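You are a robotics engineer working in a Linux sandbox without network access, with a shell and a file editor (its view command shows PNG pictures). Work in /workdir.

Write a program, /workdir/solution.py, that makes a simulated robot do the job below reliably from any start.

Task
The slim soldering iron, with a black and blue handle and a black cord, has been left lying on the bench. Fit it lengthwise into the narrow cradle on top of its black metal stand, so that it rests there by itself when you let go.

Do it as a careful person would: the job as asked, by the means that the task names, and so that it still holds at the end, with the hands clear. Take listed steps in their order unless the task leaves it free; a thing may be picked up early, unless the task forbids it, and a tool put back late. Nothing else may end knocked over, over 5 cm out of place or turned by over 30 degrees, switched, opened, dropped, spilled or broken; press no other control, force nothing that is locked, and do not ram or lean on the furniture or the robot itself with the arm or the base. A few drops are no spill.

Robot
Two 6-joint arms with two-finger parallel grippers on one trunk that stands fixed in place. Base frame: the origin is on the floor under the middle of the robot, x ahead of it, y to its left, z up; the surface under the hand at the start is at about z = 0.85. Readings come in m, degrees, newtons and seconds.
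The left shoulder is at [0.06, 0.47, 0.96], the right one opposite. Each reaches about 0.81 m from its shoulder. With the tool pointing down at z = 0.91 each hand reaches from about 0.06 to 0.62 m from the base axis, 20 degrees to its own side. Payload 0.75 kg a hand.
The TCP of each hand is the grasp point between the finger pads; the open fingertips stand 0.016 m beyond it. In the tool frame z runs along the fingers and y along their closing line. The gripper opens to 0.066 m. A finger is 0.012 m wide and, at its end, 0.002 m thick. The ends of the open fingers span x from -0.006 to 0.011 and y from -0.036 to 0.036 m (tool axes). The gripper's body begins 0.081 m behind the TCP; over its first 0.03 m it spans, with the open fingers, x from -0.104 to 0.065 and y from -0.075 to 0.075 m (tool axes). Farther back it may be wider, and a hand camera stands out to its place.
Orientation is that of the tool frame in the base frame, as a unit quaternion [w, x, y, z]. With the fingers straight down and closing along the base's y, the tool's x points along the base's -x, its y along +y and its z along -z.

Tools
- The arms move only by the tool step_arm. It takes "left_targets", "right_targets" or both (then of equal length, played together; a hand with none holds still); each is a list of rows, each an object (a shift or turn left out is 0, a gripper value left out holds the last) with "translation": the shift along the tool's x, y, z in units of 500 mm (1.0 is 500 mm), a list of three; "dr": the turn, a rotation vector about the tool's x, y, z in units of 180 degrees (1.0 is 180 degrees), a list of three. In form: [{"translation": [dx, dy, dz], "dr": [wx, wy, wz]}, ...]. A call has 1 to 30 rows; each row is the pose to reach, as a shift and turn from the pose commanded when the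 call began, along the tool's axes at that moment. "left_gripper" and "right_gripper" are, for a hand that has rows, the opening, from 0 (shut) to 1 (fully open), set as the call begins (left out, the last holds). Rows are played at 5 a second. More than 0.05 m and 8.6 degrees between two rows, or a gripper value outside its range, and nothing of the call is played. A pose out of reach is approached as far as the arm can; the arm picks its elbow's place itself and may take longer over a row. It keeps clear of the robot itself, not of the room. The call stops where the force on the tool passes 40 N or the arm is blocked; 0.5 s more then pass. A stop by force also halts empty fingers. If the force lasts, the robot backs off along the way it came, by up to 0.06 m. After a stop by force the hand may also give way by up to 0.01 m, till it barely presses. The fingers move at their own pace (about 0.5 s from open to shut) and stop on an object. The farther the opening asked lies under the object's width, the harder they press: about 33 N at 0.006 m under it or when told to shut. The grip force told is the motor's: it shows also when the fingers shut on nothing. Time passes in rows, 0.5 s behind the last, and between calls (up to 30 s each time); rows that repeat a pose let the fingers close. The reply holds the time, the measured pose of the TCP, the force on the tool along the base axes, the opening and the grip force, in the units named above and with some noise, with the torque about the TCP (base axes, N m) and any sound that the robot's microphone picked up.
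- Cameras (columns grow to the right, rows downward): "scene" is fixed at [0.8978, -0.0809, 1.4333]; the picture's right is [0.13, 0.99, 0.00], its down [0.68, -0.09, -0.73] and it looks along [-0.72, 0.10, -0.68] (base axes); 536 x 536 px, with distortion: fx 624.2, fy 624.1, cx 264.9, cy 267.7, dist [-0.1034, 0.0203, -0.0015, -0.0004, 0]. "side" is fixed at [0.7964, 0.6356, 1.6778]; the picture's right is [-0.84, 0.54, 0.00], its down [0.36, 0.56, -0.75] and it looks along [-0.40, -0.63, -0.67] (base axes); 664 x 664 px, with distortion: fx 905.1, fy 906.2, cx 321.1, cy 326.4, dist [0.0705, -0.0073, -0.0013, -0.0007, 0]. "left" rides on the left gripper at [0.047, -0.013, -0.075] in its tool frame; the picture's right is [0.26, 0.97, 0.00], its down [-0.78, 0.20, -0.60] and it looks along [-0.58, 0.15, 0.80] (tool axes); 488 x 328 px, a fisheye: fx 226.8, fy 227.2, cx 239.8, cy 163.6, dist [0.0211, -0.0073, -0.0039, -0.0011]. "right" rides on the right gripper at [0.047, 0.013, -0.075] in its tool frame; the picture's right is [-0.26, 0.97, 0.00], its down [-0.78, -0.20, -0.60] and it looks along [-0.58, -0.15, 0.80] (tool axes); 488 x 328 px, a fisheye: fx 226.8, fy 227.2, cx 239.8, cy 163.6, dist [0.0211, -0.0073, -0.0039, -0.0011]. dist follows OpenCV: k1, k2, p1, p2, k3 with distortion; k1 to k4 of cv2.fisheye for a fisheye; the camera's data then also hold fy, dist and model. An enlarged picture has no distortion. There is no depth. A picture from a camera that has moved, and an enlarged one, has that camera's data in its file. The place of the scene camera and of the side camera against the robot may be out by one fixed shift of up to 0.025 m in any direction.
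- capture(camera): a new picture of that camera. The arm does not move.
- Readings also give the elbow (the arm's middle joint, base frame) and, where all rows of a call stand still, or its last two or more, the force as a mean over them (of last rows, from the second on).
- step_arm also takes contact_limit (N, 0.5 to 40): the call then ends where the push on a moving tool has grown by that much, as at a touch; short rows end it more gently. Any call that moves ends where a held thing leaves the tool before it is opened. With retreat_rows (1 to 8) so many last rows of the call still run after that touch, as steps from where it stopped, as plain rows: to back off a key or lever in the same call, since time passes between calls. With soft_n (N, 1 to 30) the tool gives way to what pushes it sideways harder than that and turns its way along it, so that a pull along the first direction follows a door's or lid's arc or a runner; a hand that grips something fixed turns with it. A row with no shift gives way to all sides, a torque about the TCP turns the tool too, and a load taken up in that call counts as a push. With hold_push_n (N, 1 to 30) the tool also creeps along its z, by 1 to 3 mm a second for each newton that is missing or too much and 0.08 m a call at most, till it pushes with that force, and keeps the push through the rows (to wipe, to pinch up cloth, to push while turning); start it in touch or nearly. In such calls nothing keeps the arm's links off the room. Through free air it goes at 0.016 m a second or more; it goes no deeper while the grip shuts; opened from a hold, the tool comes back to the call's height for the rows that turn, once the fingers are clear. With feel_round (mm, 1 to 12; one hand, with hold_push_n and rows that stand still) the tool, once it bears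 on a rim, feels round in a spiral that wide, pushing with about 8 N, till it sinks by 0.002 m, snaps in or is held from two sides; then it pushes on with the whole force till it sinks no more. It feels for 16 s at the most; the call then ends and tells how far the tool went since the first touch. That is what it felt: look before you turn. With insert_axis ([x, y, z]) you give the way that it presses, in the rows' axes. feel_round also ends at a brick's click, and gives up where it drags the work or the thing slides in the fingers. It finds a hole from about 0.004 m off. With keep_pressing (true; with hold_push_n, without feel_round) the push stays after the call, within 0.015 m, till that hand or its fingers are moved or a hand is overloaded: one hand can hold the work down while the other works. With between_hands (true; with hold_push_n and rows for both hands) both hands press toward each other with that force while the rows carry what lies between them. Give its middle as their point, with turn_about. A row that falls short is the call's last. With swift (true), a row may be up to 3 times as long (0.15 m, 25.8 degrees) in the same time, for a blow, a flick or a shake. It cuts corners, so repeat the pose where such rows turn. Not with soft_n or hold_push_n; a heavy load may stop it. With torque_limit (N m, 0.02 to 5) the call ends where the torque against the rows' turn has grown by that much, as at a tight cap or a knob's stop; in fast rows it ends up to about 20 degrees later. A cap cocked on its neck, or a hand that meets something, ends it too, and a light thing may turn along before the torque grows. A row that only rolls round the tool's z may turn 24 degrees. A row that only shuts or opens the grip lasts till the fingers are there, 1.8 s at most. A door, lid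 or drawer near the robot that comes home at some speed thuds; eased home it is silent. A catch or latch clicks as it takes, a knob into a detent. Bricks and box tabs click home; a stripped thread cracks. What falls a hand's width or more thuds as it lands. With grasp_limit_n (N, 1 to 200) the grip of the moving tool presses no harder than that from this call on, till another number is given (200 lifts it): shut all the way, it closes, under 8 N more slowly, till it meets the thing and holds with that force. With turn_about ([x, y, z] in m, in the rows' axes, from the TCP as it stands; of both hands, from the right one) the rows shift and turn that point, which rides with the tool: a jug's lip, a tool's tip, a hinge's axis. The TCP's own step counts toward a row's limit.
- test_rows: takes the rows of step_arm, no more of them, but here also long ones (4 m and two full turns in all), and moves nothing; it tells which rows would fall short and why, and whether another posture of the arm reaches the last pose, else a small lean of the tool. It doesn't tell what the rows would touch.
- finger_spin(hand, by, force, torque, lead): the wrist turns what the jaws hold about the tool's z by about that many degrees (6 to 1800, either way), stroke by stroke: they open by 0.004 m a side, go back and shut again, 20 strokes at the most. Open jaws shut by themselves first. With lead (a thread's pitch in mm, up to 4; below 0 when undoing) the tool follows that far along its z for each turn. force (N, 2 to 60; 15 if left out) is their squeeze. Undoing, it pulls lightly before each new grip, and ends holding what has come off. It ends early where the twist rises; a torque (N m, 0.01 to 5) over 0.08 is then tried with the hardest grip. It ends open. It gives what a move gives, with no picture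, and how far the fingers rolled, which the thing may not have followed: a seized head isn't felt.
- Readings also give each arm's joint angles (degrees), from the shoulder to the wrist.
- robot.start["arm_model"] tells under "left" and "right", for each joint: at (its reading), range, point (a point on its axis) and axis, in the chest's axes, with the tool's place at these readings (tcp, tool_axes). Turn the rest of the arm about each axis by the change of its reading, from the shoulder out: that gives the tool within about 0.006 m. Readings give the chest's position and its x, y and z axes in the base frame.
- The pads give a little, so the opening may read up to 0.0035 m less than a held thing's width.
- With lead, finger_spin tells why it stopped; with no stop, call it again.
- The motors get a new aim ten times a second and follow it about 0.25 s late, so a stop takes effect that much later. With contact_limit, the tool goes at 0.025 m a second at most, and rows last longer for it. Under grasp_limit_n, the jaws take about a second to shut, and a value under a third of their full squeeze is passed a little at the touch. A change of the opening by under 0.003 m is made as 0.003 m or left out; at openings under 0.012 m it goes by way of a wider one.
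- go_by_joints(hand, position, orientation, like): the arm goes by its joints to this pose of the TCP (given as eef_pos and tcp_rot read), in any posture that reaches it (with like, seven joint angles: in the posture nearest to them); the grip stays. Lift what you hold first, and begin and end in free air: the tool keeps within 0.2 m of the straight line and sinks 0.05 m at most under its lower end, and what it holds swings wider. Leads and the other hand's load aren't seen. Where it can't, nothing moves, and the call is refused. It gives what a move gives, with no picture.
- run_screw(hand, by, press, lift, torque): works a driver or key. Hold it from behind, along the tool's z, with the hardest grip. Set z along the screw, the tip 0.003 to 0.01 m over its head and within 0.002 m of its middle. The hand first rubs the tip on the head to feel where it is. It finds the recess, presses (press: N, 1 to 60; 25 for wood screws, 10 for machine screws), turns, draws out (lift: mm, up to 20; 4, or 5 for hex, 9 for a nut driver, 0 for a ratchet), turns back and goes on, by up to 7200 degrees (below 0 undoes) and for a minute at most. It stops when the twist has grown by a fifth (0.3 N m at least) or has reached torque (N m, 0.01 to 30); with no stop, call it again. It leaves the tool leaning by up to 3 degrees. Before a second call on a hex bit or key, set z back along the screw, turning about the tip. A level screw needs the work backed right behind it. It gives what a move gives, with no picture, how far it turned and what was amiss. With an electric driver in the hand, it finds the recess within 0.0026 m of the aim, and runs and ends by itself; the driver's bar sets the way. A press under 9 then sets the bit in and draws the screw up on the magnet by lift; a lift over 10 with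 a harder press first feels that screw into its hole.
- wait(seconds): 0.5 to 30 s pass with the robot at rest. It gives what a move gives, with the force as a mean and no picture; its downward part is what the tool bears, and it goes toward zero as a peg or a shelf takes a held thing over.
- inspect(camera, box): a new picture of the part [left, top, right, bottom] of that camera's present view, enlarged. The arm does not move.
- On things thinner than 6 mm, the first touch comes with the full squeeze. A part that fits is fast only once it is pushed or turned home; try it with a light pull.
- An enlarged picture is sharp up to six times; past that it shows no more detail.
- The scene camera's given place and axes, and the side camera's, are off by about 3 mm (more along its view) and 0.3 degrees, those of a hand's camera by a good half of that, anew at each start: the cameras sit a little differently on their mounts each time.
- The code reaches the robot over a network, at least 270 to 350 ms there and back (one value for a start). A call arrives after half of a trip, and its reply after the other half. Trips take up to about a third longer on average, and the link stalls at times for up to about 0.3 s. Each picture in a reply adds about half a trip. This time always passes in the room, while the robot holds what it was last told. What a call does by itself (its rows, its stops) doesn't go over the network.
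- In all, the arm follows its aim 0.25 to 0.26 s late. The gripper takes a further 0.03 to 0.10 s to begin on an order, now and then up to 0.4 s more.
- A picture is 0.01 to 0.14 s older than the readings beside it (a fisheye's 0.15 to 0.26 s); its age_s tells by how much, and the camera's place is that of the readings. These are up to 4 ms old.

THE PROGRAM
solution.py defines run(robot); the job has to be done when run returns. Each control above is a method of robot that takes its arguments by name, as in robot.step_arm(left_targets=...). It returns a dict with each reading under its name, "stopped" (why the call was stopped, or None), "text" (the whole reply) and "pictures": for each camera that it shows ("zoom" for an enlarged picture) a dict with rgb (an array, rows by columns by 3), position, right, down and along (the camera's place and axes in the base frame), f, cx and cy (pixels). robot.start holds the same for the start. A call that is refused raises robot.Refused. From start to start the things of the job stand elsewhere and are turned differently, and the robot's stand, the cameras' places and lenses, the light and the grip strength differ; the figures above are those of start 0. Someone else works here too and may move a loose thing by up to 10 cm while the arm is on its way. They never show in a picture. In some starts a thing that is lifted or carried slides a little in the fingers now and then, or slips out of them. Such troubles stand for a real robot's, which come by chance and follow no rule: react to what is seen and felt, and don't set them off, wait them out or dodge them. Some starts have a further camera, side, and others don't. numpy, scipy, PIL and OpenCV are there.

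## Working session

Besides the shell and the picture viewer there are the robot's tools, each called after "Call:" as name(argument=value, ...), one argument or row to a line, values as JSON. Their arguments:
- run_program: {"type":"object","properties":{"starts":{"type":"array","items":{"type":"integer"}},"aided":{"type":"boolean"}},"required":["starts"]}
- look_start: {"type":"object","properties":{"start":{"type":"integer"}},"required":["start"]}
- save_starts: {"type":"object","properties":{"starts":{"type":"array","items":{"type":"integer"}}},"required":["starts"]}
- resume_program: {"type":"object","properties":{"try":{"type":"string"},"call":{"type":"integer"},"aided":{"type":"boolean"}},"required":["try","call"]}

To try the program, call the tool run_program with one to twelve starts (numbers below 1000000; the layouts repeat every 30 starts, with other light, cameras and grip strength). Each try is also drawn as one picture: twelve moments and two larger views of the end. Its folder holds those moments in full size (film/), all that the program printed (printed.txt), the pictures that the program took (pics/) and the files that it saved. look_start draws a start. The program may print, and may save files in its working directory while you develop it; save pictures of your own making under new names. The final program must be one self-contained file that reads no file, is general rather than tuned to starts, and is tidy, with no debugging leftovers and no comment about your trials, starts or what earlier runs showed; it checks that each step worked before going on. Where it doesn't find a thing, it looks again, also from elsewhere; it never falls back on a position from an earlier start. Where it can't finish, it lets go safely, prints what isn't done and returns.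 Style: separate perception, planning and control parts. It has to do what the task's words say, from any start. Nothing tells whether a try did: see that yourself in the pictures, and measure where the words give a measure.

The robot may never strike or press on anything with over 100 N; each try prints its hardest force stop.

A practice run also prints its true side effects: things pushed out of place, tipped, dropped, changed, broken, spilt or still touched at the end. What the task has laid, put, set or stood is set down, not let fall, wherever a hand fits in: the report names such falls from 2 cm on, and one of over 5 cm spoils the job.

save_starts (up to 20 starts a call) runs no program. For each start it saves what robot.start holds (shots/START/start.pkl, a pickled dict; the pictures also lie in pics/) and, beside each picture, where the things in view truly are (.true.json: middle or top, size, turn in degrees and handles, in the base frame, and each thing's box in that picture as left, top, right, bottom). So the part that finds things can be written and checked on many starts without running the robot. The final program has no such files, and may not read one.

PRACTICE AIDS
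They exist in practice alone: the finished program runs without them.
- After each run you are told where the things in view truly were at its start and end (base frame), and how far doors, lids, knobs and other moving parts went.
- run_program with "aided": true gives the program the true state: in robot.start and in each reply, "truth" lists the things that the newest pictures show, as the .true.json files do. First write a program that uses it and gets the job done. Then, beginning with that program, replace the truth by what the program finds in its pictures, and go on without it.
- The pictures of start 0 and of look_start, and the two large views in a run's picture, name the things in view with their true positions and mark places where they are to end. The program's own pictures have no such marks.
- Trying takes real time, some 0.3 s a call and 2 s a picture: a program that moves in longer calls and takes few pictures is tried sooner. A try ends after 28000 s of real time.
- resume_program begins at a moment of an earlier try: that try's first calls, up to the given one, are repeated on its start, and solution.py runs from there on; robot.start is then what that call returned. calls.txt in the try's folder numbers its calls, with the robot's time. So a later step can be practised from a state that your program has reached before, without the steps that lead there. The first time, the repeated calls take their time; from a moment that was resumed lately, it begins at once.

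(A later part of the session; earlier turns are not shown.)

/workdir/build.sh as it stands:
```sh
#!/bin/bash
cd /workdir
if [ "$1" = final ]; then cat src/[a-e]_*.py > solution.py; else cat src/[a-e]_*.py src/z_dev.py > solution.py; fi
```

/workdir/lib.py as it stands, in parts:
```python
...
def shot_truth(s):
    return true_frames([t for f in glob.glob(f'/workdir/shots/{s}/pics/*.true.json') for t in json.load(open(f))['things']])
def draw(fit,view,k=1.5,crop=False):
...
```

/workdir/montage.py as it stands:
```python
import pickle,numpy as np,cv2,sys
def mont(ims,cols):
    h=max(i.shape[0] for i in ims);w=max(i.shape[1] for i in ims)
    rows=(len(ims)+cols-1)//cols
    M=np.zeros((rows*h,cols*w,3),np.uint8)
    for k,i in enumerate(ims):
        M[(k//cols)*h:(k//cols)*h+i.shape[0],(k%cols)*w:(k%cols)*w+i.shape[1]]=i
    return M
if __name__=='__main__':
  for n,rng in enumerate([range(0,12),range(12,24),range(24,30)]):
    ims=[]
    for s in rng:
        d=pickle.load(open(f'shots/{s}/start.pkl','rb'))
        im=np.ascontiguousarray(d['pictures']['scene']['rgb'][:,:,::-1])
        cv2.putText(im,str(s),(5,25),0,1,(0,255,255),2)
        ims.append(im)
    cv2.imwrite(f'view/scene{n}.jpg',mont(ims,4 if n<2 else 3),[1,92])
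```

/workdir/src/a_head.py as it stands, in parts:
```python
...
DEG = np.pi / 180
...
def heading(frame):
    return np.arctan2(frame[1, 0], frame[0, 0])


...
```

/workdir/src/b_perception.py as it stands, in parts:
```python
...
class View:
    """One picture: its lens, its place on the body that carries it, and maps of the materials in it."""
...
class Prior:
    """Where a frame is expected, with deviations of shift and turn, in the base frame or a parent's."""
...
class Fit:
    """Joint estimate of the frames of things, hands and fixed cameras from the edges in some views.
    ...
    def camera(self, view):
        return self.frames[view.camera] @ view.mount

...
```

```bash
cd /workdir; cat src/d_control.py src/z_dev.py lib.py t_plan.py
```

```text
# ======================================================================================
# Control
# ======================================================================================

class Arm:
    """One arm: its readings, how far they are out, and moves in the frames that perception uses."""
    FULL_OPENING = 0.066

    def __init__(self, robot, hand, state):
        self.robot, self.hand, self.state = robot, hand, state
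        self.kinematics = Kinematics(robot.start, hand)
        self.command = self.reading
        self.error = np.zeros(6)
        self.corrected_at = None        # the reading at which the error was last measured
        self.borrowed = False
        self.held = None                # the iron's frame in the tool frame

    @property
    def reading(self):
        w, x, y, z = self.state[self.hand + "_tcp_rot"]
        return pose(Rotation.from_quat([x, y, z, w]).as_matrix(), self.state[self.hand + "_eef_pos"])

    @property
    def frame(self):
        return nudged(self.reading, self.error)

    @property
    def opening(self):
        return self.state[self.hand + "_gripper_width"]

    def doubt(self):
        """Deviations of shift and turn of frame; they grow with the way since the last correction."""
        if self.corrected_at is None:
            return (8 * MM if self.borrowed else 15 * MM), 3.5 * DEG
        step = step_between(self.corrected_at, self.reading)
        way = min(1.0, np.linalg.norm(step[:3]) / 0.25 + np.linalg.norm(step[3:]) / (60 * DEG))
        return (2 + 5 * way) * MM, (1 + 2 * way) * DEG

    def correct(self, frame):
        self.error, self.corrected_at = step_between(self.reading, frame), self.reading

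    def borrow_error(self, other):
        """Until this hand has been measured, take the shift found for the other: it is mostly the cameras'."""
        if self.corrected_at is None:
            self.error[:3], self.borrowed = other.error[:3], True

    def play(self, commands, stride=0.02, opening=None):
        """Send the tool through commanded frames; False if the arm was stopped on the way."""
        rows, last = [], self.command
        for command in commands:
            step = step_between(last, command)
            count = max(1, int(np.ceil(max(np.linalg.norm(step[:3]) / stride, np.linalg.norm(step[3:]) / (6.5 * DEG)))))
            rows += [nudged(last, step * (k + 1) / count) for k in range(count)]
            last = command
        arguments = {} if opening is None else {self.hand + "_gripper": min(1.0, opening / self.FULL_OPENING)}
        for first in range(0, len(rows), 25):
            part = [np.linalg.inv(self.command) @ row for row in rows[first:first + 25]]
            arguments[self.hand + "_targets"] = [{"translation": (row[:3, 3] / 0.5).tolist(),
                                                  "dr": (turn_of(row[:3, :3]) / np.pi).tolist()} for row in part]
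            reply = self.robot.step_arm(**arguments)
            self.state.update(reply)
            self.command = self.command @ part[-1]
            lag = step_between(self.reading, self.command)
            if reply["stopped"] or np.linalg.norm(lag[:3]) > 0.035 or np.linalg.norm(lag[3:]) > 6 * DEG:
                self.command = self.reading
                return False
        return True

    def follow(self, frames, stride=0.02, opening=None):
        return self.play([nudged(frame, -self.error) for frame in frames], stride, opening)

    def nudge(self, step, stride=0.008):
        return self.play([nudged(self.command, step)], stride)

    def shift(self, shift, stride=0.008):
        return self.nudge(np.r_[shift, 0, 0, 0], stride)

    def settle(self, frame, tries=3):
        """Creep up on a frame: friction keeps the joints short of their command, so the rest is added again."""
        for _ in range(tries):
            step = step_between(self.frame, frame)
            if np.linalg.norm(step[:2]) < 0.6 * MM and abs(step[2]) < 2.5 * MM and np.linalg.norm(step[3:]) < 0.6 * DEG:
                break
            if not self.nudge(step):
                return False
        return True

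    def set_opening(self, opening):
        self.play([self.command] * 4, opening=opening)

    def grips_iron(self):
        return 7.5 * MM < self.opening < 17 * MM


def seat_errors(iron, stand):
    """Where the iron's axis lies against its seat: along, and (sideways, up) at the front and the rear fork."""
    local = np.linalg.inv(cradle_frame(stand)) @ iron
    if local[0, 0] < 0.5:
        return np.inf, np.full((2, 2), np.inf)
    return local[0, 3], np.array([(local[:3, 3] + local[:3, 0] * (x - local[0, 3]) / local[0, 0])[1:]
                                  for x in (Stand.FORK_X, -Stand.FORK_X)])


def is_seated(iron, stand, play):
    along, forks = seat_errors(iron, stand)
    return abs(along) < 5.5 * MM and np.abs(forks[:, 0]).max() < 3.5 * MM and np.abs(forks[:, 1]).max() < play


class Job:
    ROUNDS = 12
    APPROACH_OPENING = 32 * MM

    def __init__(self, robot):
        self.robot = robot
        state = dict(robot.start)
        self.arms = {hand: Arm(robot, hand, state) for hand in HANDS}
        self.eyes = Eyes(robot, self.arms)
        self.failures = {}

    @property
    def iron(self):
        return self.eyes.things["iron"]

    @property
    def stand(self):
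        return self.eyes.things["stand"]

    def do(self):
        """Gives None when the iron rests in the cradle, else what is left undone."""
        for arm in self.arms.values():
            self.park(arm)
        if not (self.locate("stand") and self.locate("iron")):
            return "the iron or its stand was not found"
        self.eyes.align_cameras()
        for _ in range(self.ROUNDS):
            move = plan_move(self.arms, self.iron, self.stand, self.eyes.bare_bench(), self.failures)
            if move is None:
                return "the iron or its stand is out of reach"
            arm = self.arms[move.hand]
            if self.pick(arm, move):
                self.deliver(arm, move)
            self.park(arm)
            if not self.update():
                return "the iron or its stand was lost from sight"
            if is_seated(self.iron, self.stand, 3 * MM):
                return None
        return "the iron does not rest in the cradle"

    def locate(self, name):
        return self.eyes.find_from_fixed_cameras(name)

    def update(self):
        fit = self.eyes.look(["stand", "iron"])
        return all(fit.cameras_showing(name) or self.locate(name) for name in ("stand", "iron"))

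    def travel(self, arm, end, opening=None):
        path = plan_path(arm, end, self.eyes.things.get("stand"))
        return arm.follow(path[:-2:2] + path[-2:], opening=opening)

    def park(self, arm):
        """Take the hand back beside its shoulder, out of the other hand's and the cameras' way."""
        shoulder = arm.kinematics.shoulder
        place = [shoulder[0] + 0.22, shoulder[1] * 0.72, BENCH_Z + 0.2]
        self.travel(arm, pose(turn(UP * arm.kinematics.bearing(place)) @ np.diag([-1.0, 1.0, -1.0]), place))

    def pick(self, arm, move):
        """Close in on the iron by sight, pinch it and lift it; True if it is then in the hand."""
        tool = move.tool(self.iron)
        self.travel(arm, shifted(tool, -0.075 * tool[:3, 2]), Arm.FULL_OPENING)
        for back in (0.04, 0.018):
            if arm.hand not in self.eyes.look(["iron"], arm).cameras_showing("iron"):
                return False
            tool = move.tool(self.iron)
            arm.settle(shifted(tool, -back * tool[:3, 2]))
        arm.set_opening(self.APPROACH_OPENING)
        if not self.eyes.look(["iron"], arm).cameras_showing("iron"):
            return False
        tool = move.tool(self.iron)
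        arm.settle(shifted(tool, UP * 10 * MM), 2)
        arm.nudge(step_between(arm.frame, shifted(tool, -UP * 4 * MM)), 0.005)
        arm.set_opening(0.0)
        if not arm.grips_iron():
            self.let_go(arm)
            return False
        arm.held = np.linalg.inv(tool) @ self.iron
        arm.shift(UP * 45 * MM)
        return True

    def deliver(self, arm, move):
        self.eyes.look(["iron"], arm)
        if move.goal is None:
            self.seat(arm)
        else:
            self.set_down(arm, move.goal)

    def set_down(self, arm, goal):
        tool = plan_release(arm, goal, self.stand, False)
        self.travel(arm, shifted(tool, UP * 32 * MM))
        self.eyes.look(["iron"], arm)
        tool = plan_release(arm, goal, self.stand, False)
        arm.settle(shifted(tool, UP * 12 * MM), 2)
        arm.nudge(step_between(arm.frame, shifted(tool, -UP * 2 * MM)), 0.005)
        self.eyes.things["iron"] = goal
        self.let_go(arm)

    def seat(self, arm):
        tool = plan_release(arm, cradle_frame(self.stand), self.stand, True)
        self.travel(arm, shifted(tool, UP * 48 * MM))
        for height in (30, 20, 12):
            self.eyes.look(["stand", "iron"], arm)
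            arm.settle(self.seat_tool(arm, height * MM))
        self.eyes.look(["stand", "iron"], arm)
        arm.nudge(step_between(arm.frame, self.seat_tool(arm, -3 * MM)), 0.004)
        self.eyes.look(["stand", "iron"], arm)
        self.let_go(arm)

    def seat_tool(self, arm, height):
        """The tool frame, with its present roll, that puts the held iron that high over its seat."""
        return cradle_frame(self.stand, height) @ np.linalg.inv(axis_frame(arm.frame @ arm.held)) @ arm.frame

    def let_go(self, arm):
        arm.set_opening(self.APPROACH_OPENING)
        arm.held = None
        raised = shifted(arm.command, UP * 28 * MM)
        arm.play([raised, shifted(raised, -0.05 * raised[:3, 2])], 0.01)


def run(robot):
    problem = Job(robot).do()
    print("The iron rests in its cradle." if problem is None else f"Not done: {problem}.")


# ---- development wrapper ----
import pickle, time, traceback
np.set_printoptions(precision=1, suppress=True, linewidth=220)
_log = open('log.txt', 'w'); _truth = {}; _n = [0]; _job = []
def P(*a): print(*a, file=_log, flush=True)
def true_frames(things):
    T={t['name']:t for t in things};o={}
    if 'iron cradle' in T:
        c=T['iron cradle'];o['stand']=flat_pose(c['top'][0],c['top'][1],c['top'][2]-.036,c['yaw']*DEG)
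    if 'soldering iron' in T:
        i=T['soldering iron'];R=turn(UP*i['yaw']*DEG)@turn([0,i['tilt']*DEG,0]);o['iron']=pose(R,np.array(i['centre'])-R[:,0]*.016)
    return o
def brief(f): return f'{f[:3,3]*1e3} y{heading(f)/DEG:.1f} t{np.arcsin(f[2,0])/DEG:.1f}'
class Spy:
    def __init__(s, r): s.r=r; s.start=r.start; s.Refused=r.Refused; s.n=0; s.t=0
    def __getattr__(s, k):
        def call(**a):
            o=getattr(s.r,k)(**a); s.n+=1; s.t=o.get('time_s',s.t)
            if 'truth' in o: _truth.update(true_frames(o['truth']))
            if o.get('stopped') or 'sound' in o['text'] or 'short' in o['text']:
                P('  !! call',s.n,k,o.get('stopped'),[l[:200] for l in o['text'].split('\n') if 'sound' in l or 'short' in l])
            return o
        return call
_fit=Eyes.fit
def fit_(self, searches, things):
    f=_fit(self, searches, things); _n[0]+=1
    pickle.dump(([(v.camera,v.picture,v.mount,n,r,s) for v,n,r,s in searches],{k:(p.expected,p.deviation,p.parent) for k,p in f.priors.items()},{h:a.opening for h,a in self.arms.items()},f.frames,dict(_truth)),open(f'fit{_n[0]:03d}.pkl','wb'))
    P(f' fit{_n[0]} c{self.robot.n} t{self.robot.t:.0f}',' '.join(f"{v.camera[:2]}.{n[:2]}{'=' if (v,n) in f.pairs else 'x'}{f.support.get((v,n),0):.2f}/{f.detail.get((v,n),0):.2f}" for v,n,_,_ in searches))
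    return f
Eyes.fit=fit_
_look=Eyes.look
def look_(self, names, arm=None):
    f=_look(self,names,arm); o='     iron '+brief(self.things['iron'])
    if arm is not None:
        o+=f' err {arm.error[:3]*1e3}{arm.error[3:]/DEG} w {arm.opening*1e3:.1f}'
        h=np.linalg.inv(arm.frame)@self.things['iron']; k=-h[0,3]/h[0,0]; q=h[:3,3]+k*h[:3,0]
        o+=f' station {k*1e3:.1f} y {q[1]*1e3:.1f} depth {16-q[2]*1e3:.1f} pitch {np.arcsin(-h[2,0])/DEG:.1f} skew {np.arcsin(h[1,0])/DEG:.1f}'
    if 'stand' in names:
        a,fk=seat_errors(self.things['iron'],self.things['stand']); o+=f'\n     seat {a*1e3:.1f} y{fk[:,0]*1e3} z{fk[:,1]*1e3} sd{f.doubt("iron","stand",self.things["iron"][:3,3])*1e3} stand {brief(self.things["stand"])}'
        if len(_truth)==2: a,fk=seat_errors(_truth['iron'],_truth['stand']); o+=f' TRUE {a*1e3:.1f} y{fk[:,0]*1e3} z{fk[:,1]*1e3}'
    elif 'iron' in _truth: o+=' TRUE '+brief(_truth['iron'])
    P(o); return f
Eyes.look=look_
_plan=plan_move
def plan_move(*a,**k):
    t=time.process_time(); m=_plan(*a,**k)
    P('PLAN',m and (m.hand,f'cost {m.cost:.1f} facing {m.facing} pitch {m.pitch/DEG:.0f} roll {m.roll/DEG:.0f} station {m.station*1e3:.1f}',m.goal is not None and brief(m.goal)),f'{time.process_time()-t:.1f}s'); return m
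def trace(cls,name):
    g=getattr(cls,name)
    def w(self,*a,**k):
        P(f'> {name} c{self.robot.n}'); r=g(self,*a,**k)
        if r is not None: P(f'< {name} {r if not isinstance(r,np.ndarray) else ""}')
        return r
    setattr(cls,name,w)
for _k in ('pick','seat','set_down','let_go','locate','search_with_hands','put_back','shove'):
    if hasattr(Job,_k): trace(Job,_k)
_nudge=Arm.nudge
def nudge_(self,step,*a,**k):
    b=self.frame; r=_nudge(self,step,*a,**k); d=step_between(b,self.frame)
    P(f'       nudge {step[:3]*1e3}{step[3:]/DEG} went {d[:3]*1e3}{d[3:]/DEG} F{self.state[self.hand+"_ft_force"]} elbow {self.state[self.hand+"_joint angles"][3]}'); return r
Arm.nudge=nudge_
_run=run
def run(robot):
    try: _run(Spy(robot))
    except Exception: P(traceback.format_exc()); raise
import glob
exec(''.join(open(f).read() for f in sorted(glob.glob('/workdir/src/[a-e]_*.py'))))
import pickle,json
np.set_printoptions(precision=2,suppress=True,linewidth=200)
def true_frames(things):
    T={t['name']:t for t in things};o={}
    if 'iron cradle' in T:
        c=T['iron cradle'];o['stand']=flat_pose(c['top'][0],c['top'][1],c['top'][2]-.036,c['yaw']*DEG)
    if 'soldering iron' in T:
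        i=T['soldering iron'];R=turn(UP*i['yaw']*DEG)@turn([0,i['tilt']*DEG,0]);o['iron']=pose(R,np.array(i['centre'])-R[:,0]*.016)
    return o
def shot_truth(s):
    return true_frames([t for f in glob.glob(f'/workdir/shots/{s}/pics/*.true.json') for t in json.load(open(f))['things']])
def draw(fit,view,k=1.5,crop=False):
    im=cv2.resize((255*(view.picture['rgb'][:,:,::-1]/255.)**.7).astype(np.uint8),None,fx=k,fy=k,interpolation=cv2.INTER_CUBIC)
    m=cv2.resize(robot_mask(view,fit.camera(view),fit.bodies(view)),im.shape[1::-1])
    cv2.drawContours(im,cv2.findContours((m<.5).astype(np.uint8),cv2.RETR_LIST,cv2.CHAIN_APPROX_NONE)[0],-1,(255,0,255),1)
    for n in SHAPES:
        if n in fit.frames:
            o=fit.outline(view,n)
            for u,kd in zip((o.pixels+.5)*k-.5,o.kind): cv2.circle(im,(int(u[0]*16),int(u[1]*16)),16,{DARK:(0,255,0),BLUE:(0,0,255),STEEL:(0,255,255)}[kd],-1,cv2.LINE_AA,4)
    return im
from montage import mont
from lib import *
import time,sys
class R: pass
for s in ([int(a) for a in sys.argv[1:]] or range(30)):
    r=R();r.start=pickle.load(open(f'shots/{s}/start.pkl','rb'));j=Job(r);T=shot_truth(s)
    if s==0:
        for h,a in j.arms.items(): print(h,np.array(a.kinematics.posture(a.reading))/DEG,r.start[h+'_joint angles'])
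        print(grasp_frames(1,20*DEG,10*DEG,0,0))
    iron=T['iron'];o=f'{s:2d} y{heading(iron)/DEG:5.0f}';t=time.time()
    for k in range(3):
        m=plan_move(j.arms,iron,T['stand'],j.eyes.bare_bench(),{})
        if m is None: o+=' NONE';break
        o+=f' | {m.hand[0]} c{m.cost:.1f} f{m.facing:2d} p{m.pitch/DEG:3.0f} r{m.roll/DEG:3.0f}'
        if m.goal is None: break
        iron=m.goal;o+=f' -> {iron[:2,3]-T["stand"][:2,3]} {heading(iron)/DEG:.0f}'
    print(o,round(time.time()-t,1),flush=True)
```

```bash
cd /workdir; ./build.sh; timeout 200 python3 t_plan.py 7 16; cat tools_list.py; python3 - <<'E'
from lib import *
for s in range(30):
    T=shot_truth(s); print(s,T['stand'][:2,3],T['iron'][:2,3],round(heading(T['iron'])/DEG))
E
```

```text
 7 y -135 | r c1.0 f 1 p 24 r  0 0.1
16 y -159 | r c0.3 f 1 p 12 r -3 0.1
import pickle,json,glob,numpy as np,cv2,os
for s in range(30):
    if not os.path.exists(f'shots/{s}'): continue
    d=pickle.load(open(f'shots/{s}/start.pkl','rb'))
    T={}
    for f in glob.glob(f'shots/{s}/pics/*.true.json'):
        for t in json.load(open(f))['things']: T[t['name']]=t
    i=T.get('soldering iron');c=T.get('iron cradle');st=T.get('iron stand')
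    print(s,list(d['pictures']),'iron',i and (i['centre'],i['yaw'],i['size']),'cradle',c and (c['top'],c['yaw'],c['size']),st and st['size'], [k for k in T if k not in('soldering iron','iron cradle','iron stand','iron cord')])
    p=d['pictures']['scene']
    print('    ',p['position'],p['along'],p['f'],p['rgb'].shape,d['left_eef_pos'],d['right_eef_pos'],d['chest position'])
0 [ 0.48 -0.09] [0.5  0.04] -34
1 [ 0.53 -0.04] [0.62 0.12] -51
2 [ 0.48 -0.09] [ 0.56 -0.05] -102
3 [ 0.48 -0.14] [0.53 0.04] 142
4 [ 0.48 -0.09] [0.55 0.03] -174
5 [ 0.48 -0.09] [0.56 0.1 ] -122
6 [ 0.48 -0.09] [0.56 0.07] 136
7 [ 0.48 -0.14] [0.46 0.04] -135
8 [ 0.53 -0.14] [0.53 0.02] -145
9 [ 0.53 -0.14] [0.58 0.02] 50
10 [ 0.48 -0.14] [0.46 0.03] -170
11 [ 0.53 -0.14] [0.62 0.08] 172
12 [ 0.48 -0.04] [0.53 0.09] 78
13 [ 0.53 -0.09] [0.46 0.04] -43
14 [ 0.48 -0.04] [0.57 0.06] 71
15 [ 0.48 -0.09] [0.57 0.05] -84
16 [ 0.48 -0.14] [ 0.45 -0.02] -159
17 [ 0.53 -0.14] [ 0.64 -0.11] 60
18 [ 0.48 -0.09] [0.61 0.05] -77
19 [ 0.53 -0.14] [ 0.53 -0.  ] 164
20 [ 0.48 -0.09] [0.58 0.08] 132
21 [ 0.48 -0.14] [ 0.58 -0.11] 73
22 [ 0.48 -0.09] [0.45 0.12] -16
23 [ 0.53 -0.09] [0.49 0.05] 78
24 [ 0.48 -0.04] [0.51 0.16] -109
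25 [ 0.48 -0.09] [0.49 0.09] -81
26 [ 0.48 -0.09] [0.59 0.03] 130
27 [ 0.48 -0.04] [0.45 0.06] 179
28 [ 0.48 -0.09] [0.58 0.13] -175
29 [ 0.53 -0.09] [0.6  0.09] -130
```

Call:
run_program(
  starts=[7],
  aided=true,
)

```text
start 7: the program ran to its end; ended at 125 s after 83 calls; force stops 0; side effects: none; picture: runs/006_start7/film.png
truly, at the start (base frame, m): soldering iron middle [0.449, 0.029, 0.859], turned -135.0 degrees; iron cradle top [0.48, -0.136, 0.886], turned -90.0 degrees; scrap tin middle [0.35, 0.3, 0.87], turned -90.0 degrees; iron stand middle [0.48, -0.167, 0.876], turned -90.0 degrees; new carbon filter middle [0.39, -0.438, 0.856], turned 0.0 degrees; reset button middle [0.615, 0.183, 0.867], slid to -0.0 (shut 0.0, open 0.002); probe cable middle [0.639, -0.278, 0.852]
truly, at the end (base frame, m): soldering iron middle [0.483, -0.147, 0.895], turned -102.0 degrees; iron cradle top [0.486, -0.134, 0.886], turned -99.0 degrees; scrap tin middle [0.35, 0.3, 0.87], turned -90.0 degrees; new carbon filter middle [0.39, -0.438, 0.856], turned 0.0 degrees; iron stand middle [0.481, -0.164, 0.876], turned -99.0 degrees; probe cable middle [0.639, -0.278, 0.852]; reset button middle [0.615, 0.183, 0.867], slid to -0.0 (shut 0.0, open 0.002); pliers middle [0.631, -0.473, 0.858], turned 0.0 degrees; flux brush middle [0.648, -0.41, 0.86], turned 0.0 degrees; cross screwdriver middle [0.64, -0.525, 0.865], turned 0.0 degrees
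truly, parts that move: reset button slides from 0 (shut) to 2 (open) mm: -0 at the start, -0 to -0 on the way, -0 at the end
Not done: the iron or its stand was lost from sight.
```

```bash
cd /workdir; cat runs/006_start7/log.txt
```

```text
> locate c2
 fit1 c4 t7 sc.st=0.73/0.65
 fit2 c4 t7 sc.st=0.52/0.10
 fit3 c4 t7 sc.stx0.35/0.08
 fit4 c4 t7 sc.stx0.32/0.12
 fit5 c4 t7 sc.stx0.31/0.20
< locate True
> locate c4
 fit6 c6 t7 sc.irx0.49/0.96
 fit7 c6 t7 sc.irx0.27/0.31
 fit8 c7 t7 sc.irx0.00/0.00
 fit9 c8 t7 sc.irx0.30/0.27
 fit10 c8 t7 sc.irx0.16/0.29
 fit11 c10 t7 si.ir=0.95/0.95
 fit12 c10 t7 si.irx0.40/0.15
 fit13 c10 t7 si.irx0.28/0.14
< locate True
 fit14 c14 t7 sc.st=0.59/0.68 sc.irx0.49/0.97 si.st=0.65/0.39 si.ir=0.94/0.96
PLAN ('right', 'cost 1.2 facing 1 pitch 24 roll -3 station -4.0', False) 0.1s
> pick c14
 fit15 c18 t28 sc.ir=0.56/0.93 si.ir=0.90/0.88 ri.irx0.46/0.70
     iron [459.6  23.2 857.2] y-135.1 t-0.7 err [0. 0. 0.][0. 0. 0.] w 65.9 station -8.7 y 2.5 depth -71.9 pitch 21.3 skew -1.5 TRUE [460.3  40.3 860.1] y-135.0 t-4.0
< pick False
 fit16 c21 t36 sc.stx0.48/0.70 sc.ir=0.53/0.87 si.st=0.65/0.35 si.ir=0.85/0.94
     iron [459.4  23.  857. ] y-135.1 t-0.4
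     seat -180.7 y[-225.1 -180.6] z[-38.4 -38.1] sd[0.9 0.4 1. ] stand [ 480.3 -157.8  850. ] y-89.9 t-0.3 TRUE -176.3 y[-218. -174.] z[-52.8 -48.4]
PLAN ('right', 'cost 1.0 facing 1 pitch 24 roll 0 station -4.0', False) 0.1s
> pick c21
 fit17 c25 t45 sc.ir=0.58/0.96 si.ir=0.90/0.83 ri.ir=0.59/0.49
     iron [459.6  23.2 857.2] y-135.1 t-0.7 err [  2.  -26.9   2.3][-0.9  2.3  3.3] w 65.9 station 19.3 y 21.1 depth -71.7 pitch 21.3 skew 2.8 TRUE [460.3  40.3 860.1] y-135.0 t-4.0
       nudge [  7.6  41.7 -36.1][ 1.1 -2.6 -2.8] went [  6.1  43.9 -36. ][ 0.8 -2.4 -2.4] F[-13.1, -21.0, 0.1] elbow 53.5
       nudge [ 1.5 -2.2 -0.1][ 0.3 -0.2 -0.4] went [ 1.1  1.2 -2.4][ 0.5 -0.1 -0.4] F[6.6, 9.4, 4.4] elbow 53.9
       nudge [ 0.4 -3.4  2.3][-0.2 -0.   0. ] went [ 0.2 -2.2 -2.9][-0.4 -0.  -0.1] F[7.8, 13.0, 3.2] elbow 54.3
 fit18 c31 t51 sc.ir=0.51/0.98 si.ir=0.88/0.78 ri.ir=0.66/0.12
     iron [459.7  22.9 857. ] y-135.2 t-0.5 err [ -1.  -25.2   3.4][-0.7  3.7  3.5] w 65.9 station -1.3 y -5.4 depth -28.3 pitch 23.1 skew 0.2 TRUE [460.3  40.3 860.1] y-135.0 t-4.0
       nudge [  9.9   3.4 -16.1][-0.1 -1.3 -0.2] went [ 8.1  1.2 -8. ][-0.1 -1.3  0.2] F[-10.2, -14.5, 1.6] elbow 53.6
       nudge [ 1.8  2.2 -8.1][-0.   0.  -0.5] went [ 3.4  2.2 -7.7][ 0.1 -0.2 -0.6] F[-14.8, -19.3, 0.3] elbow 52.4
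       nudge [-1.6 -0.  -0.4][-0.1  0.2  0.1] went [ 0.6  0.6 -0.2][ 0.3  0.  -0.2] F[5.1, 6.0, 5.4] elbow 52.3
 fit19 c38 t59 sc.irx0.36/0.98 si.ir=0.89/0.03 ri.ir=0.64/0.23
     iron [460.4  24.  857.9] y-135.4 t0.8 err [ -1.1 -22.6   2.7][-1.1  4.   3.2] w 32.0 station -5.5 y -0.0 depth -8.8 pitch 25.1 skew -0.4 TRUE [460.3  40.3 860.1] y-135.0 t-4.0
       nudge [ 3.9  3.6 -4.4][-0.6  0.9  0.4] went [ 1.7  3.1 -3. ][-0.4  0.9  0.6] F[-16.1, -21.8, -0.9] elbow 49.1
       nudge [ 2.2  0.5 -1.4][-0.3  0.1 -0.2] went [ 1.8  0.8 -1.3][-0.1  0.1 -0.1] F[-12.7, -17.2, -0.6] elbow 48.1
       nudge [  0.4  -0.3 -14.1][-0.1  0.  -0.1] went [ 2.2  1.3 -2.5][ 0.5 -0.3  0.2] F[5.4, 8.9, 16.3] elbow 48.2
       nudge [ 0.  0. 45.][0. 0. 0.] went [ 4.  -5.4 21.5][-1.7  0.6 -0.3] F[-12.8, -17.8, -4.8] elbow 43.2
< pick True
 fit20 c46 t69 sc.irx0.49/0.31 si.ir=0.83/0.00 ri.ir=0.57/0.20
     iron [461.1  24.1 877.7] y-137.7 t-1.1 err [ -3.3 -23.9   3.5][-0.9  3.9  2.3] w 14.0 station -5.7 y 1.2 depth -2.7 pitch 21.3 skew 1.1 TRUE [460.   39.4 881.9] y-139.0 t-7.0
> seat c46
 fit21 c50 t76 sc.st=0.69/0.72 sc.ir=0.81/0.84 si.st=0.69/0.43 si.ir=0.53/0.66 ri.st=0.81/0.66 ri.ir=0.67/0.65
     iron [ 488.8 -163.8  923.6] y-91.1 t5.4 err [  0.5 -25.2  -0.1][-1.5 -1.3  3.9] w 14.0 station -10.4 y 1.0 depth -0.5 pitch 26.1 skew 2.8
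     seat 7.4 y[8.  8.8] z[31.8 27.5] sd[0.2 0.2 0.3] stand [ 480.5 -156.3  850. ] y-90.0 t-0.2 TRUE 8.2 y[8.  8.8] z[33.  39.2]
       nudge [-8.4  6.1  0.1][5.6 0.  1. ] went [-8.6  5.6  0.2][4.9 0.9 1.2] F[21.0, 12.6, -0.9] elbow 77.9
       nudge [ 0.2  0.5 -0.1][ 0.8 -0.9 -0.2] went [-0.9 -0.4  0.6][ 1.  -0.9  0.1] F[19.6, 11.9, -1.9] elbow 79.5
       nudge [ 1.1  0.9 -0.7][-0.2 -0.  -0.3] went [0.1 0.  0.3][ 0.1 -0.1 -0. ] F[19.4, 11.5, -1.5] elbow 79.6
 fit22 c56 t82 sc.st=0.72/0.69 sc.ir=0.61/0.88 si.st=0.65/0.45 si.ir=0.64/0.57 ri.st=0.79/0.79 ri.ir=0.75/0.64
     iron [ 479.1 -156.8  923.9] y-89.6 t-0.3 err [  0.2 -24.6  -1.4][-1.6 -1.2  4.1] w 14.0 station -10.2 y 1.1 depth 0.5 pitch 26.1 skew 2.8
     seat 0.5 y[-1.1 -1.4] z[30.5 30.7] sd[0.3 0.2 0.3] stand [ 480.3 -156.3  850. ] y-89.9 t-0.0 TRUE 1.1 y[-0.9 -1.7] z[30.3 34.1]
       nudge [  1.3   0.6 -10.6][-0.3  0.  -0.3] went [ 1.9 -0.1 -0.5][ 0.3 -0.6 -0.5] F[8.3, 3.1, 0.6] elbow 80.0
       nudge [ -0.6   0.7 -10.1][-0.6  0.6  0.2] went [0.5 2.2 0.3][ 0.1 -0.7  0.1] F[5.0, 1.5, 4.4] elbow 80.1
       nudge [ -1.1  -1.5 -10.4][-0.7  1.3  0.1] went [-1.   0.2 -8.2][-0.3  0.9  0. ] F[-2.8, -1.0, 3.0] elbow 80.2
 fit23 c62 t89 sc.st=0.66/0.70 sc.ir=0.78/0.87 si.st=0.65/0.42 si.ir=0.61/0.48 ri.st=0.77/0.63 ri.ir=0.79/0.40
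     iron [ 480.4 -154.6  913.7] y-90.1 t-0.3 err [ -0.1 -24.4  -1.1][-1.5 -1.3  4.3] w 14.0 station -11.4 y 1.0 depth -1.8 pitch 26.3 skew 3.0
     seat -1.8 y[-0.1  0.1] z[20.4 20.5] sd[0.2 0.2 0.3] stand [ 480.4 -156.4  850. ] y-89.9 t-0.1 TRUE -0.9 y[0. 0.] z[20.  24.6]
       nudge [-0.  -1.8 -8.5][-0.2 -0.   0.1] went [-1.9 -1.8 -8.6][-0.5  0.3  0. ] F[1.7, 0.6, 5.1] elbow 81.2
       nudge [1.9 0.  0.1][ 0.3 -0.3  0.1] went [ 0.8 -0.5 -2. ][ 0.1 -0.   0.6] F[-1.1, -1.3, 4.2] elbow 81.2
       nudge [1.1 0.5 2.1][ 0.3 -0.3 -0.5] went [ 0.4  0.1 -0.1][ 0.1 -0.  -0.2] F[-4.6, -3.1, 0.8] elbow 81.2
 fit24 c68 t96 sc.st=0.67/0.73 sc.ir=0.84/0.81 si.st=0.66/0.47 si.ir=0.69/0.56 ri.st=0.70/0.56 ri.ir=0.88/0.62
     iron [ 479.9 -156.6  904.8] y-89.2 t0.8 err [ -0.3 -24.1  -1.5][-1.4 -1.5  4.3] w 14.0 station -10.6 y 0.6 depth 0.4 pitch 27.1 skew 2.6
     seat 0.3 y[-0.3 -0.9] z[11.8 11.1] sd[0.2 0.2 0.3] stand [ 480.5 -156.3  850. ] y-90.0 t-0.1 TRUE 1.1 y[ 0.1 -0.7] z[12.2 16.8]
       nudge [  0.6   0.1 -14.4][ 0.9  0.  -0.8] went [ 2.6  1.2 -9.3][ 1.4 -0.3 -1. ] F[2.8, 1.6, 7.2] elbow 82.7
 fit25 c72 t101 sc.st=0.68/0.71 sc.ir=0.80/0.83 si.st=0.64/0.52 si.ir=0.60/0.54 ri.st=0.68/0.64 ri.ir=0.76/0.60
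     iron [ 482.2 -154.8  894.9] y-90.2 t-0.8 err [ -0.5 -23.6  -1.3][-1.4 -1.3  4.6] w 14.0 station -11.1 y 0.7 depth -0.3 pitch 26.9 skew 2.9
     seat -1.7 y[1.1 1.3] z[1.3 1.8] sd[0.2 0.2 0.3] stand [ 481.  -156.5  850. ] y-89.9 t-0.2 TRUE -0.9 y[1. 1.] z[1.  5.6]
> let_go c72
 fit26 c77 t113 sc.stx0.16/0.35 sc.irx0.21/0.35 si.stx0.27/0.49 si.irx0.29/0.18
     iron [ 482.2 -154.8  894.9] y-90.2 t-0.8
     seat -1.7 y[1.1 1.3] z[1.3 1.8] sd[8.5 8.5 6. ] stand [ 481.  -156.5  850. ] y-89.9 t-0.2 TRUE -2.4 y[-1.4  0.9] z[0.  8.6]
> locate c77
 fit27 c79 t113 sc.stx0.39/0.62
 fit28 c79 t113 sc.stx0.26/0.13
 fit29 c79 t113 sc.stx0.00/0.00
 fit30 c79 t113 sc.stx0.15/0.14
 fit31 c79 t113 sc.stx0.00/0.00
 fit32 c80 t113 sc.stx0.38/0.29
 fit33 c82 t113 si.stx0.30/0.52
 fit34 c82 t113 si.stx0.20/0.24
 fit35 c82 t113 si.stx0.09/0.28
 fit36 c82 t113 si.stx0.00/0.00
 fit37 c83 t113 si.stx0.00/0.00
 fit38 c83 t113 si.stx0.00/0.00
< locate False
```

View /workdir/runs/006_start7/film.png

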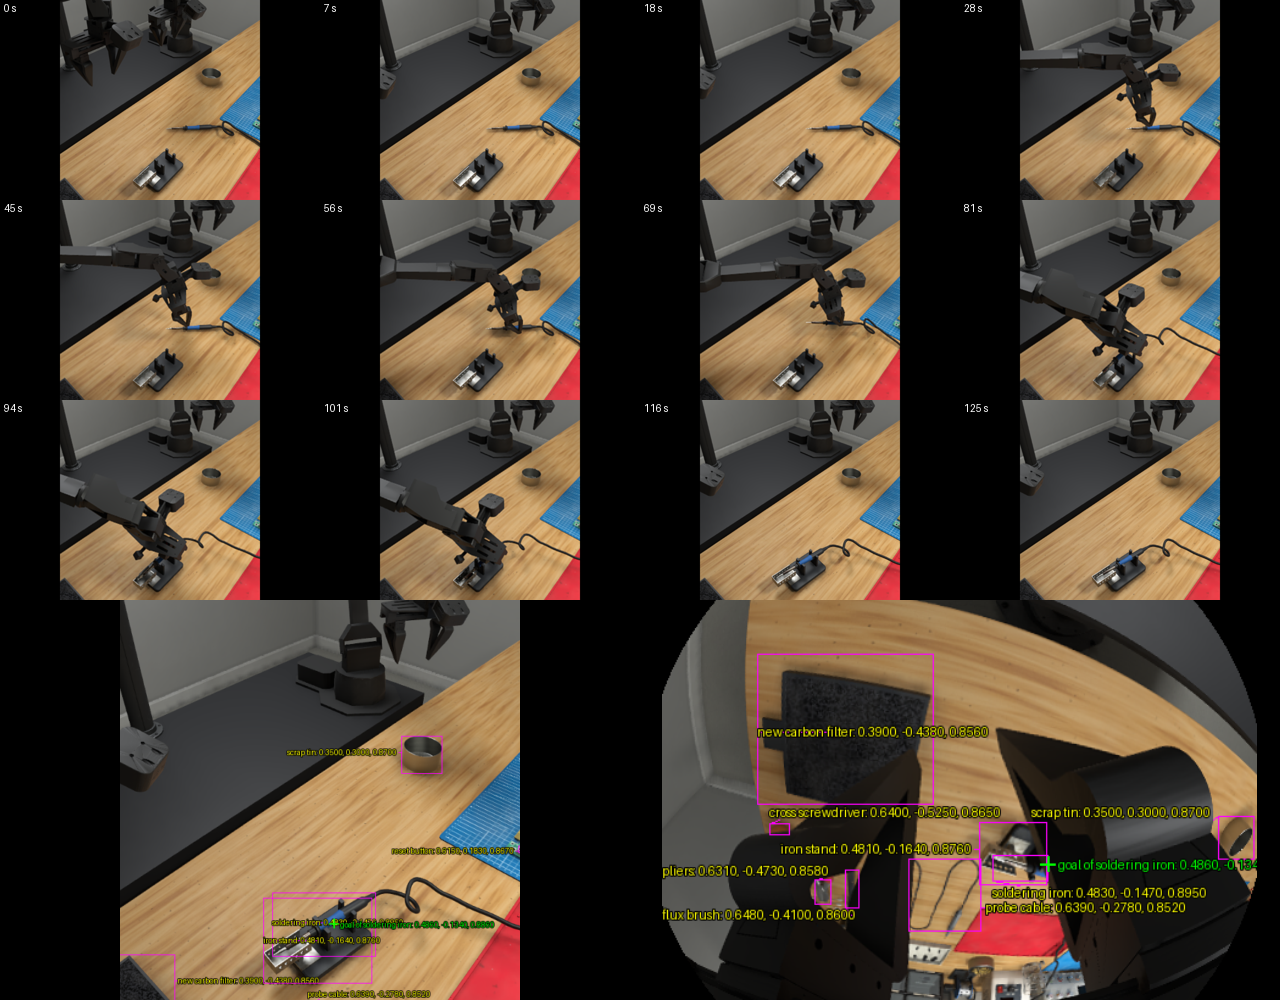

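```bash
cd /workdir; cat montage.py; ls runs/006_start7 runs/006_start7/film; cat > t_refit.py <<'E'
from lib import *
import sys,time
def load(run,n):
    searches,priors,openings,frames,truth=pickle.load(open(f'runs/{run}/fit{n:03d}.pkl','rb'))
    views={}
    S=[]
    for cam,pic,mount,name,reach,swing in searches:
        if id(pic) not in views:
            v=View(cam,pic,np.eye(4)); v.mount=mount; views[id(pic)]=v
        S.append((views[id(pic)],name,reach,swing))
    Pr={k:Prior(e,d[:3],d[3:],p) for k,(e,d,p) in priors.items()}
    return S,Pr,openings,frames,truth,list(views.values())
if __name__=='__main__':
    run=[r for r in sorted(glob.glob('runs/'+sys.argv[1]+'*'))][0][5:]
    ims=[]
    for n in sys.argv[2:]:
        S,Pr,op,fr,tr,views=load(run,int(n)); t=time.time()
        f=Fit(S,Pr,op)
        print(n,' '.join(f"{v.camera[:2]}.{n[:2]}{'=' if (v,n) in f.pairs else 'x'}{f.support.get((v,n),0):.2f}/{f.detail.get((v,n),0):.2f}" for v,n,_,_ in S),round(time.time()-t,1))
        for v in views:
            k=660/v.width; im=draw(f,v,k); o=np.zeros((660,660,3),np.uint8); o[:min(660,im.shape[0]),:min(660,im.shape[1])]=im[:660,:660]; ims.append(o)
    while len(ims)%3 and len(ims)>3: ims.append(ims[0]*0)
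    cv2.imwrite('view/refit.png',np.vstack([np.hstack(ims[i:i+3]) for i in range(0,len(ims),3)]))
E
python3 t_refit.py 006 15 25
```

```text
import pickle,numpy as np,cv2,sys
def mont(ims,cols):
    h=max(i.shape[0] for i in ims);w=max(i.shape[1] for i in ims)
    rows=(len(ims)+cols-1)//cols
    M=np.zeros((rows*h,cols*w,3),np.uint8)
    for k,i in enumerate(ims):
        M[(k//cols)*h:(k//cols)*h+i.shape[0],(k%cols)*w:(k%cols)*w+i.shape[1]]=i
    return M
if __name__=='__main__':
  for n,rng in enumerate([range(0,12),range(12,24),range(24,30)]):
    ims=[]
    for s in rng:
        d=pickle.load(open(f'shots/{s}/start.pkl','rb'))
        im=np.ascontiguousarray(d['pictures']['scene']['rgb'][:,:,::-1])
        cv2.putText(im,str(s),(5,25),0,1,(0,255,255),2)
        ims.append(im)
    cv2.imwrite(f'view/scene{n}.jpg',mont(ims,4 if n<2 else 3),[1,92])
runs/006_start7:
calls.txt
film
film.png
fit001.pkl
fit002.pkl
fit003.pkl
fit004.pkl
fit005.pkl
fit006.pkl
fit007.pkl
fit008.pkl
fit009.pkl
fit010.pkl
fit011.pkl
fit012.pkl
fit013.pkl
fit014.pkl
fit015.pkl
fit016.pkl
fit017.pkl
fit018.pkl
fit019.pkl
fit020.pkl
fit021.pkl
fit022.pkl
fit023.pkl
fit024.pkl
fit025.pkl
fit026.pkl
fit027.pkl
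fit028.pkl
fit029.pkl
fit030.pkl
fit031.pkl
fit032.pkl
fit033.pkl
fit034.pkl
fit035.pkl
fit036.pkl
fit037.pkl
fit038.pkl
log.txt
pics
printed.txt
solution.py

runs/006_start7/film:
00_0s.png
01_7s.png
02_18s.png
03_28s.png
04_45s.png
05_56s.png
06_69s.png
07_81s.png
08_94s.png
09_101s.png
10_116s.png
11_125s.png
15 sc.ir=0.56/0.93 si.ir=0.90/0.88 ri.irx0.46/0.70 0.9
25 sc.st=0.68/0.71 sc.ir=0.80/0.83 si.st=0.64/0.52 si.ir=0.60/0.54 ri.st=0.68/0.64 ri.ir=0.76/0.60 1.3
```

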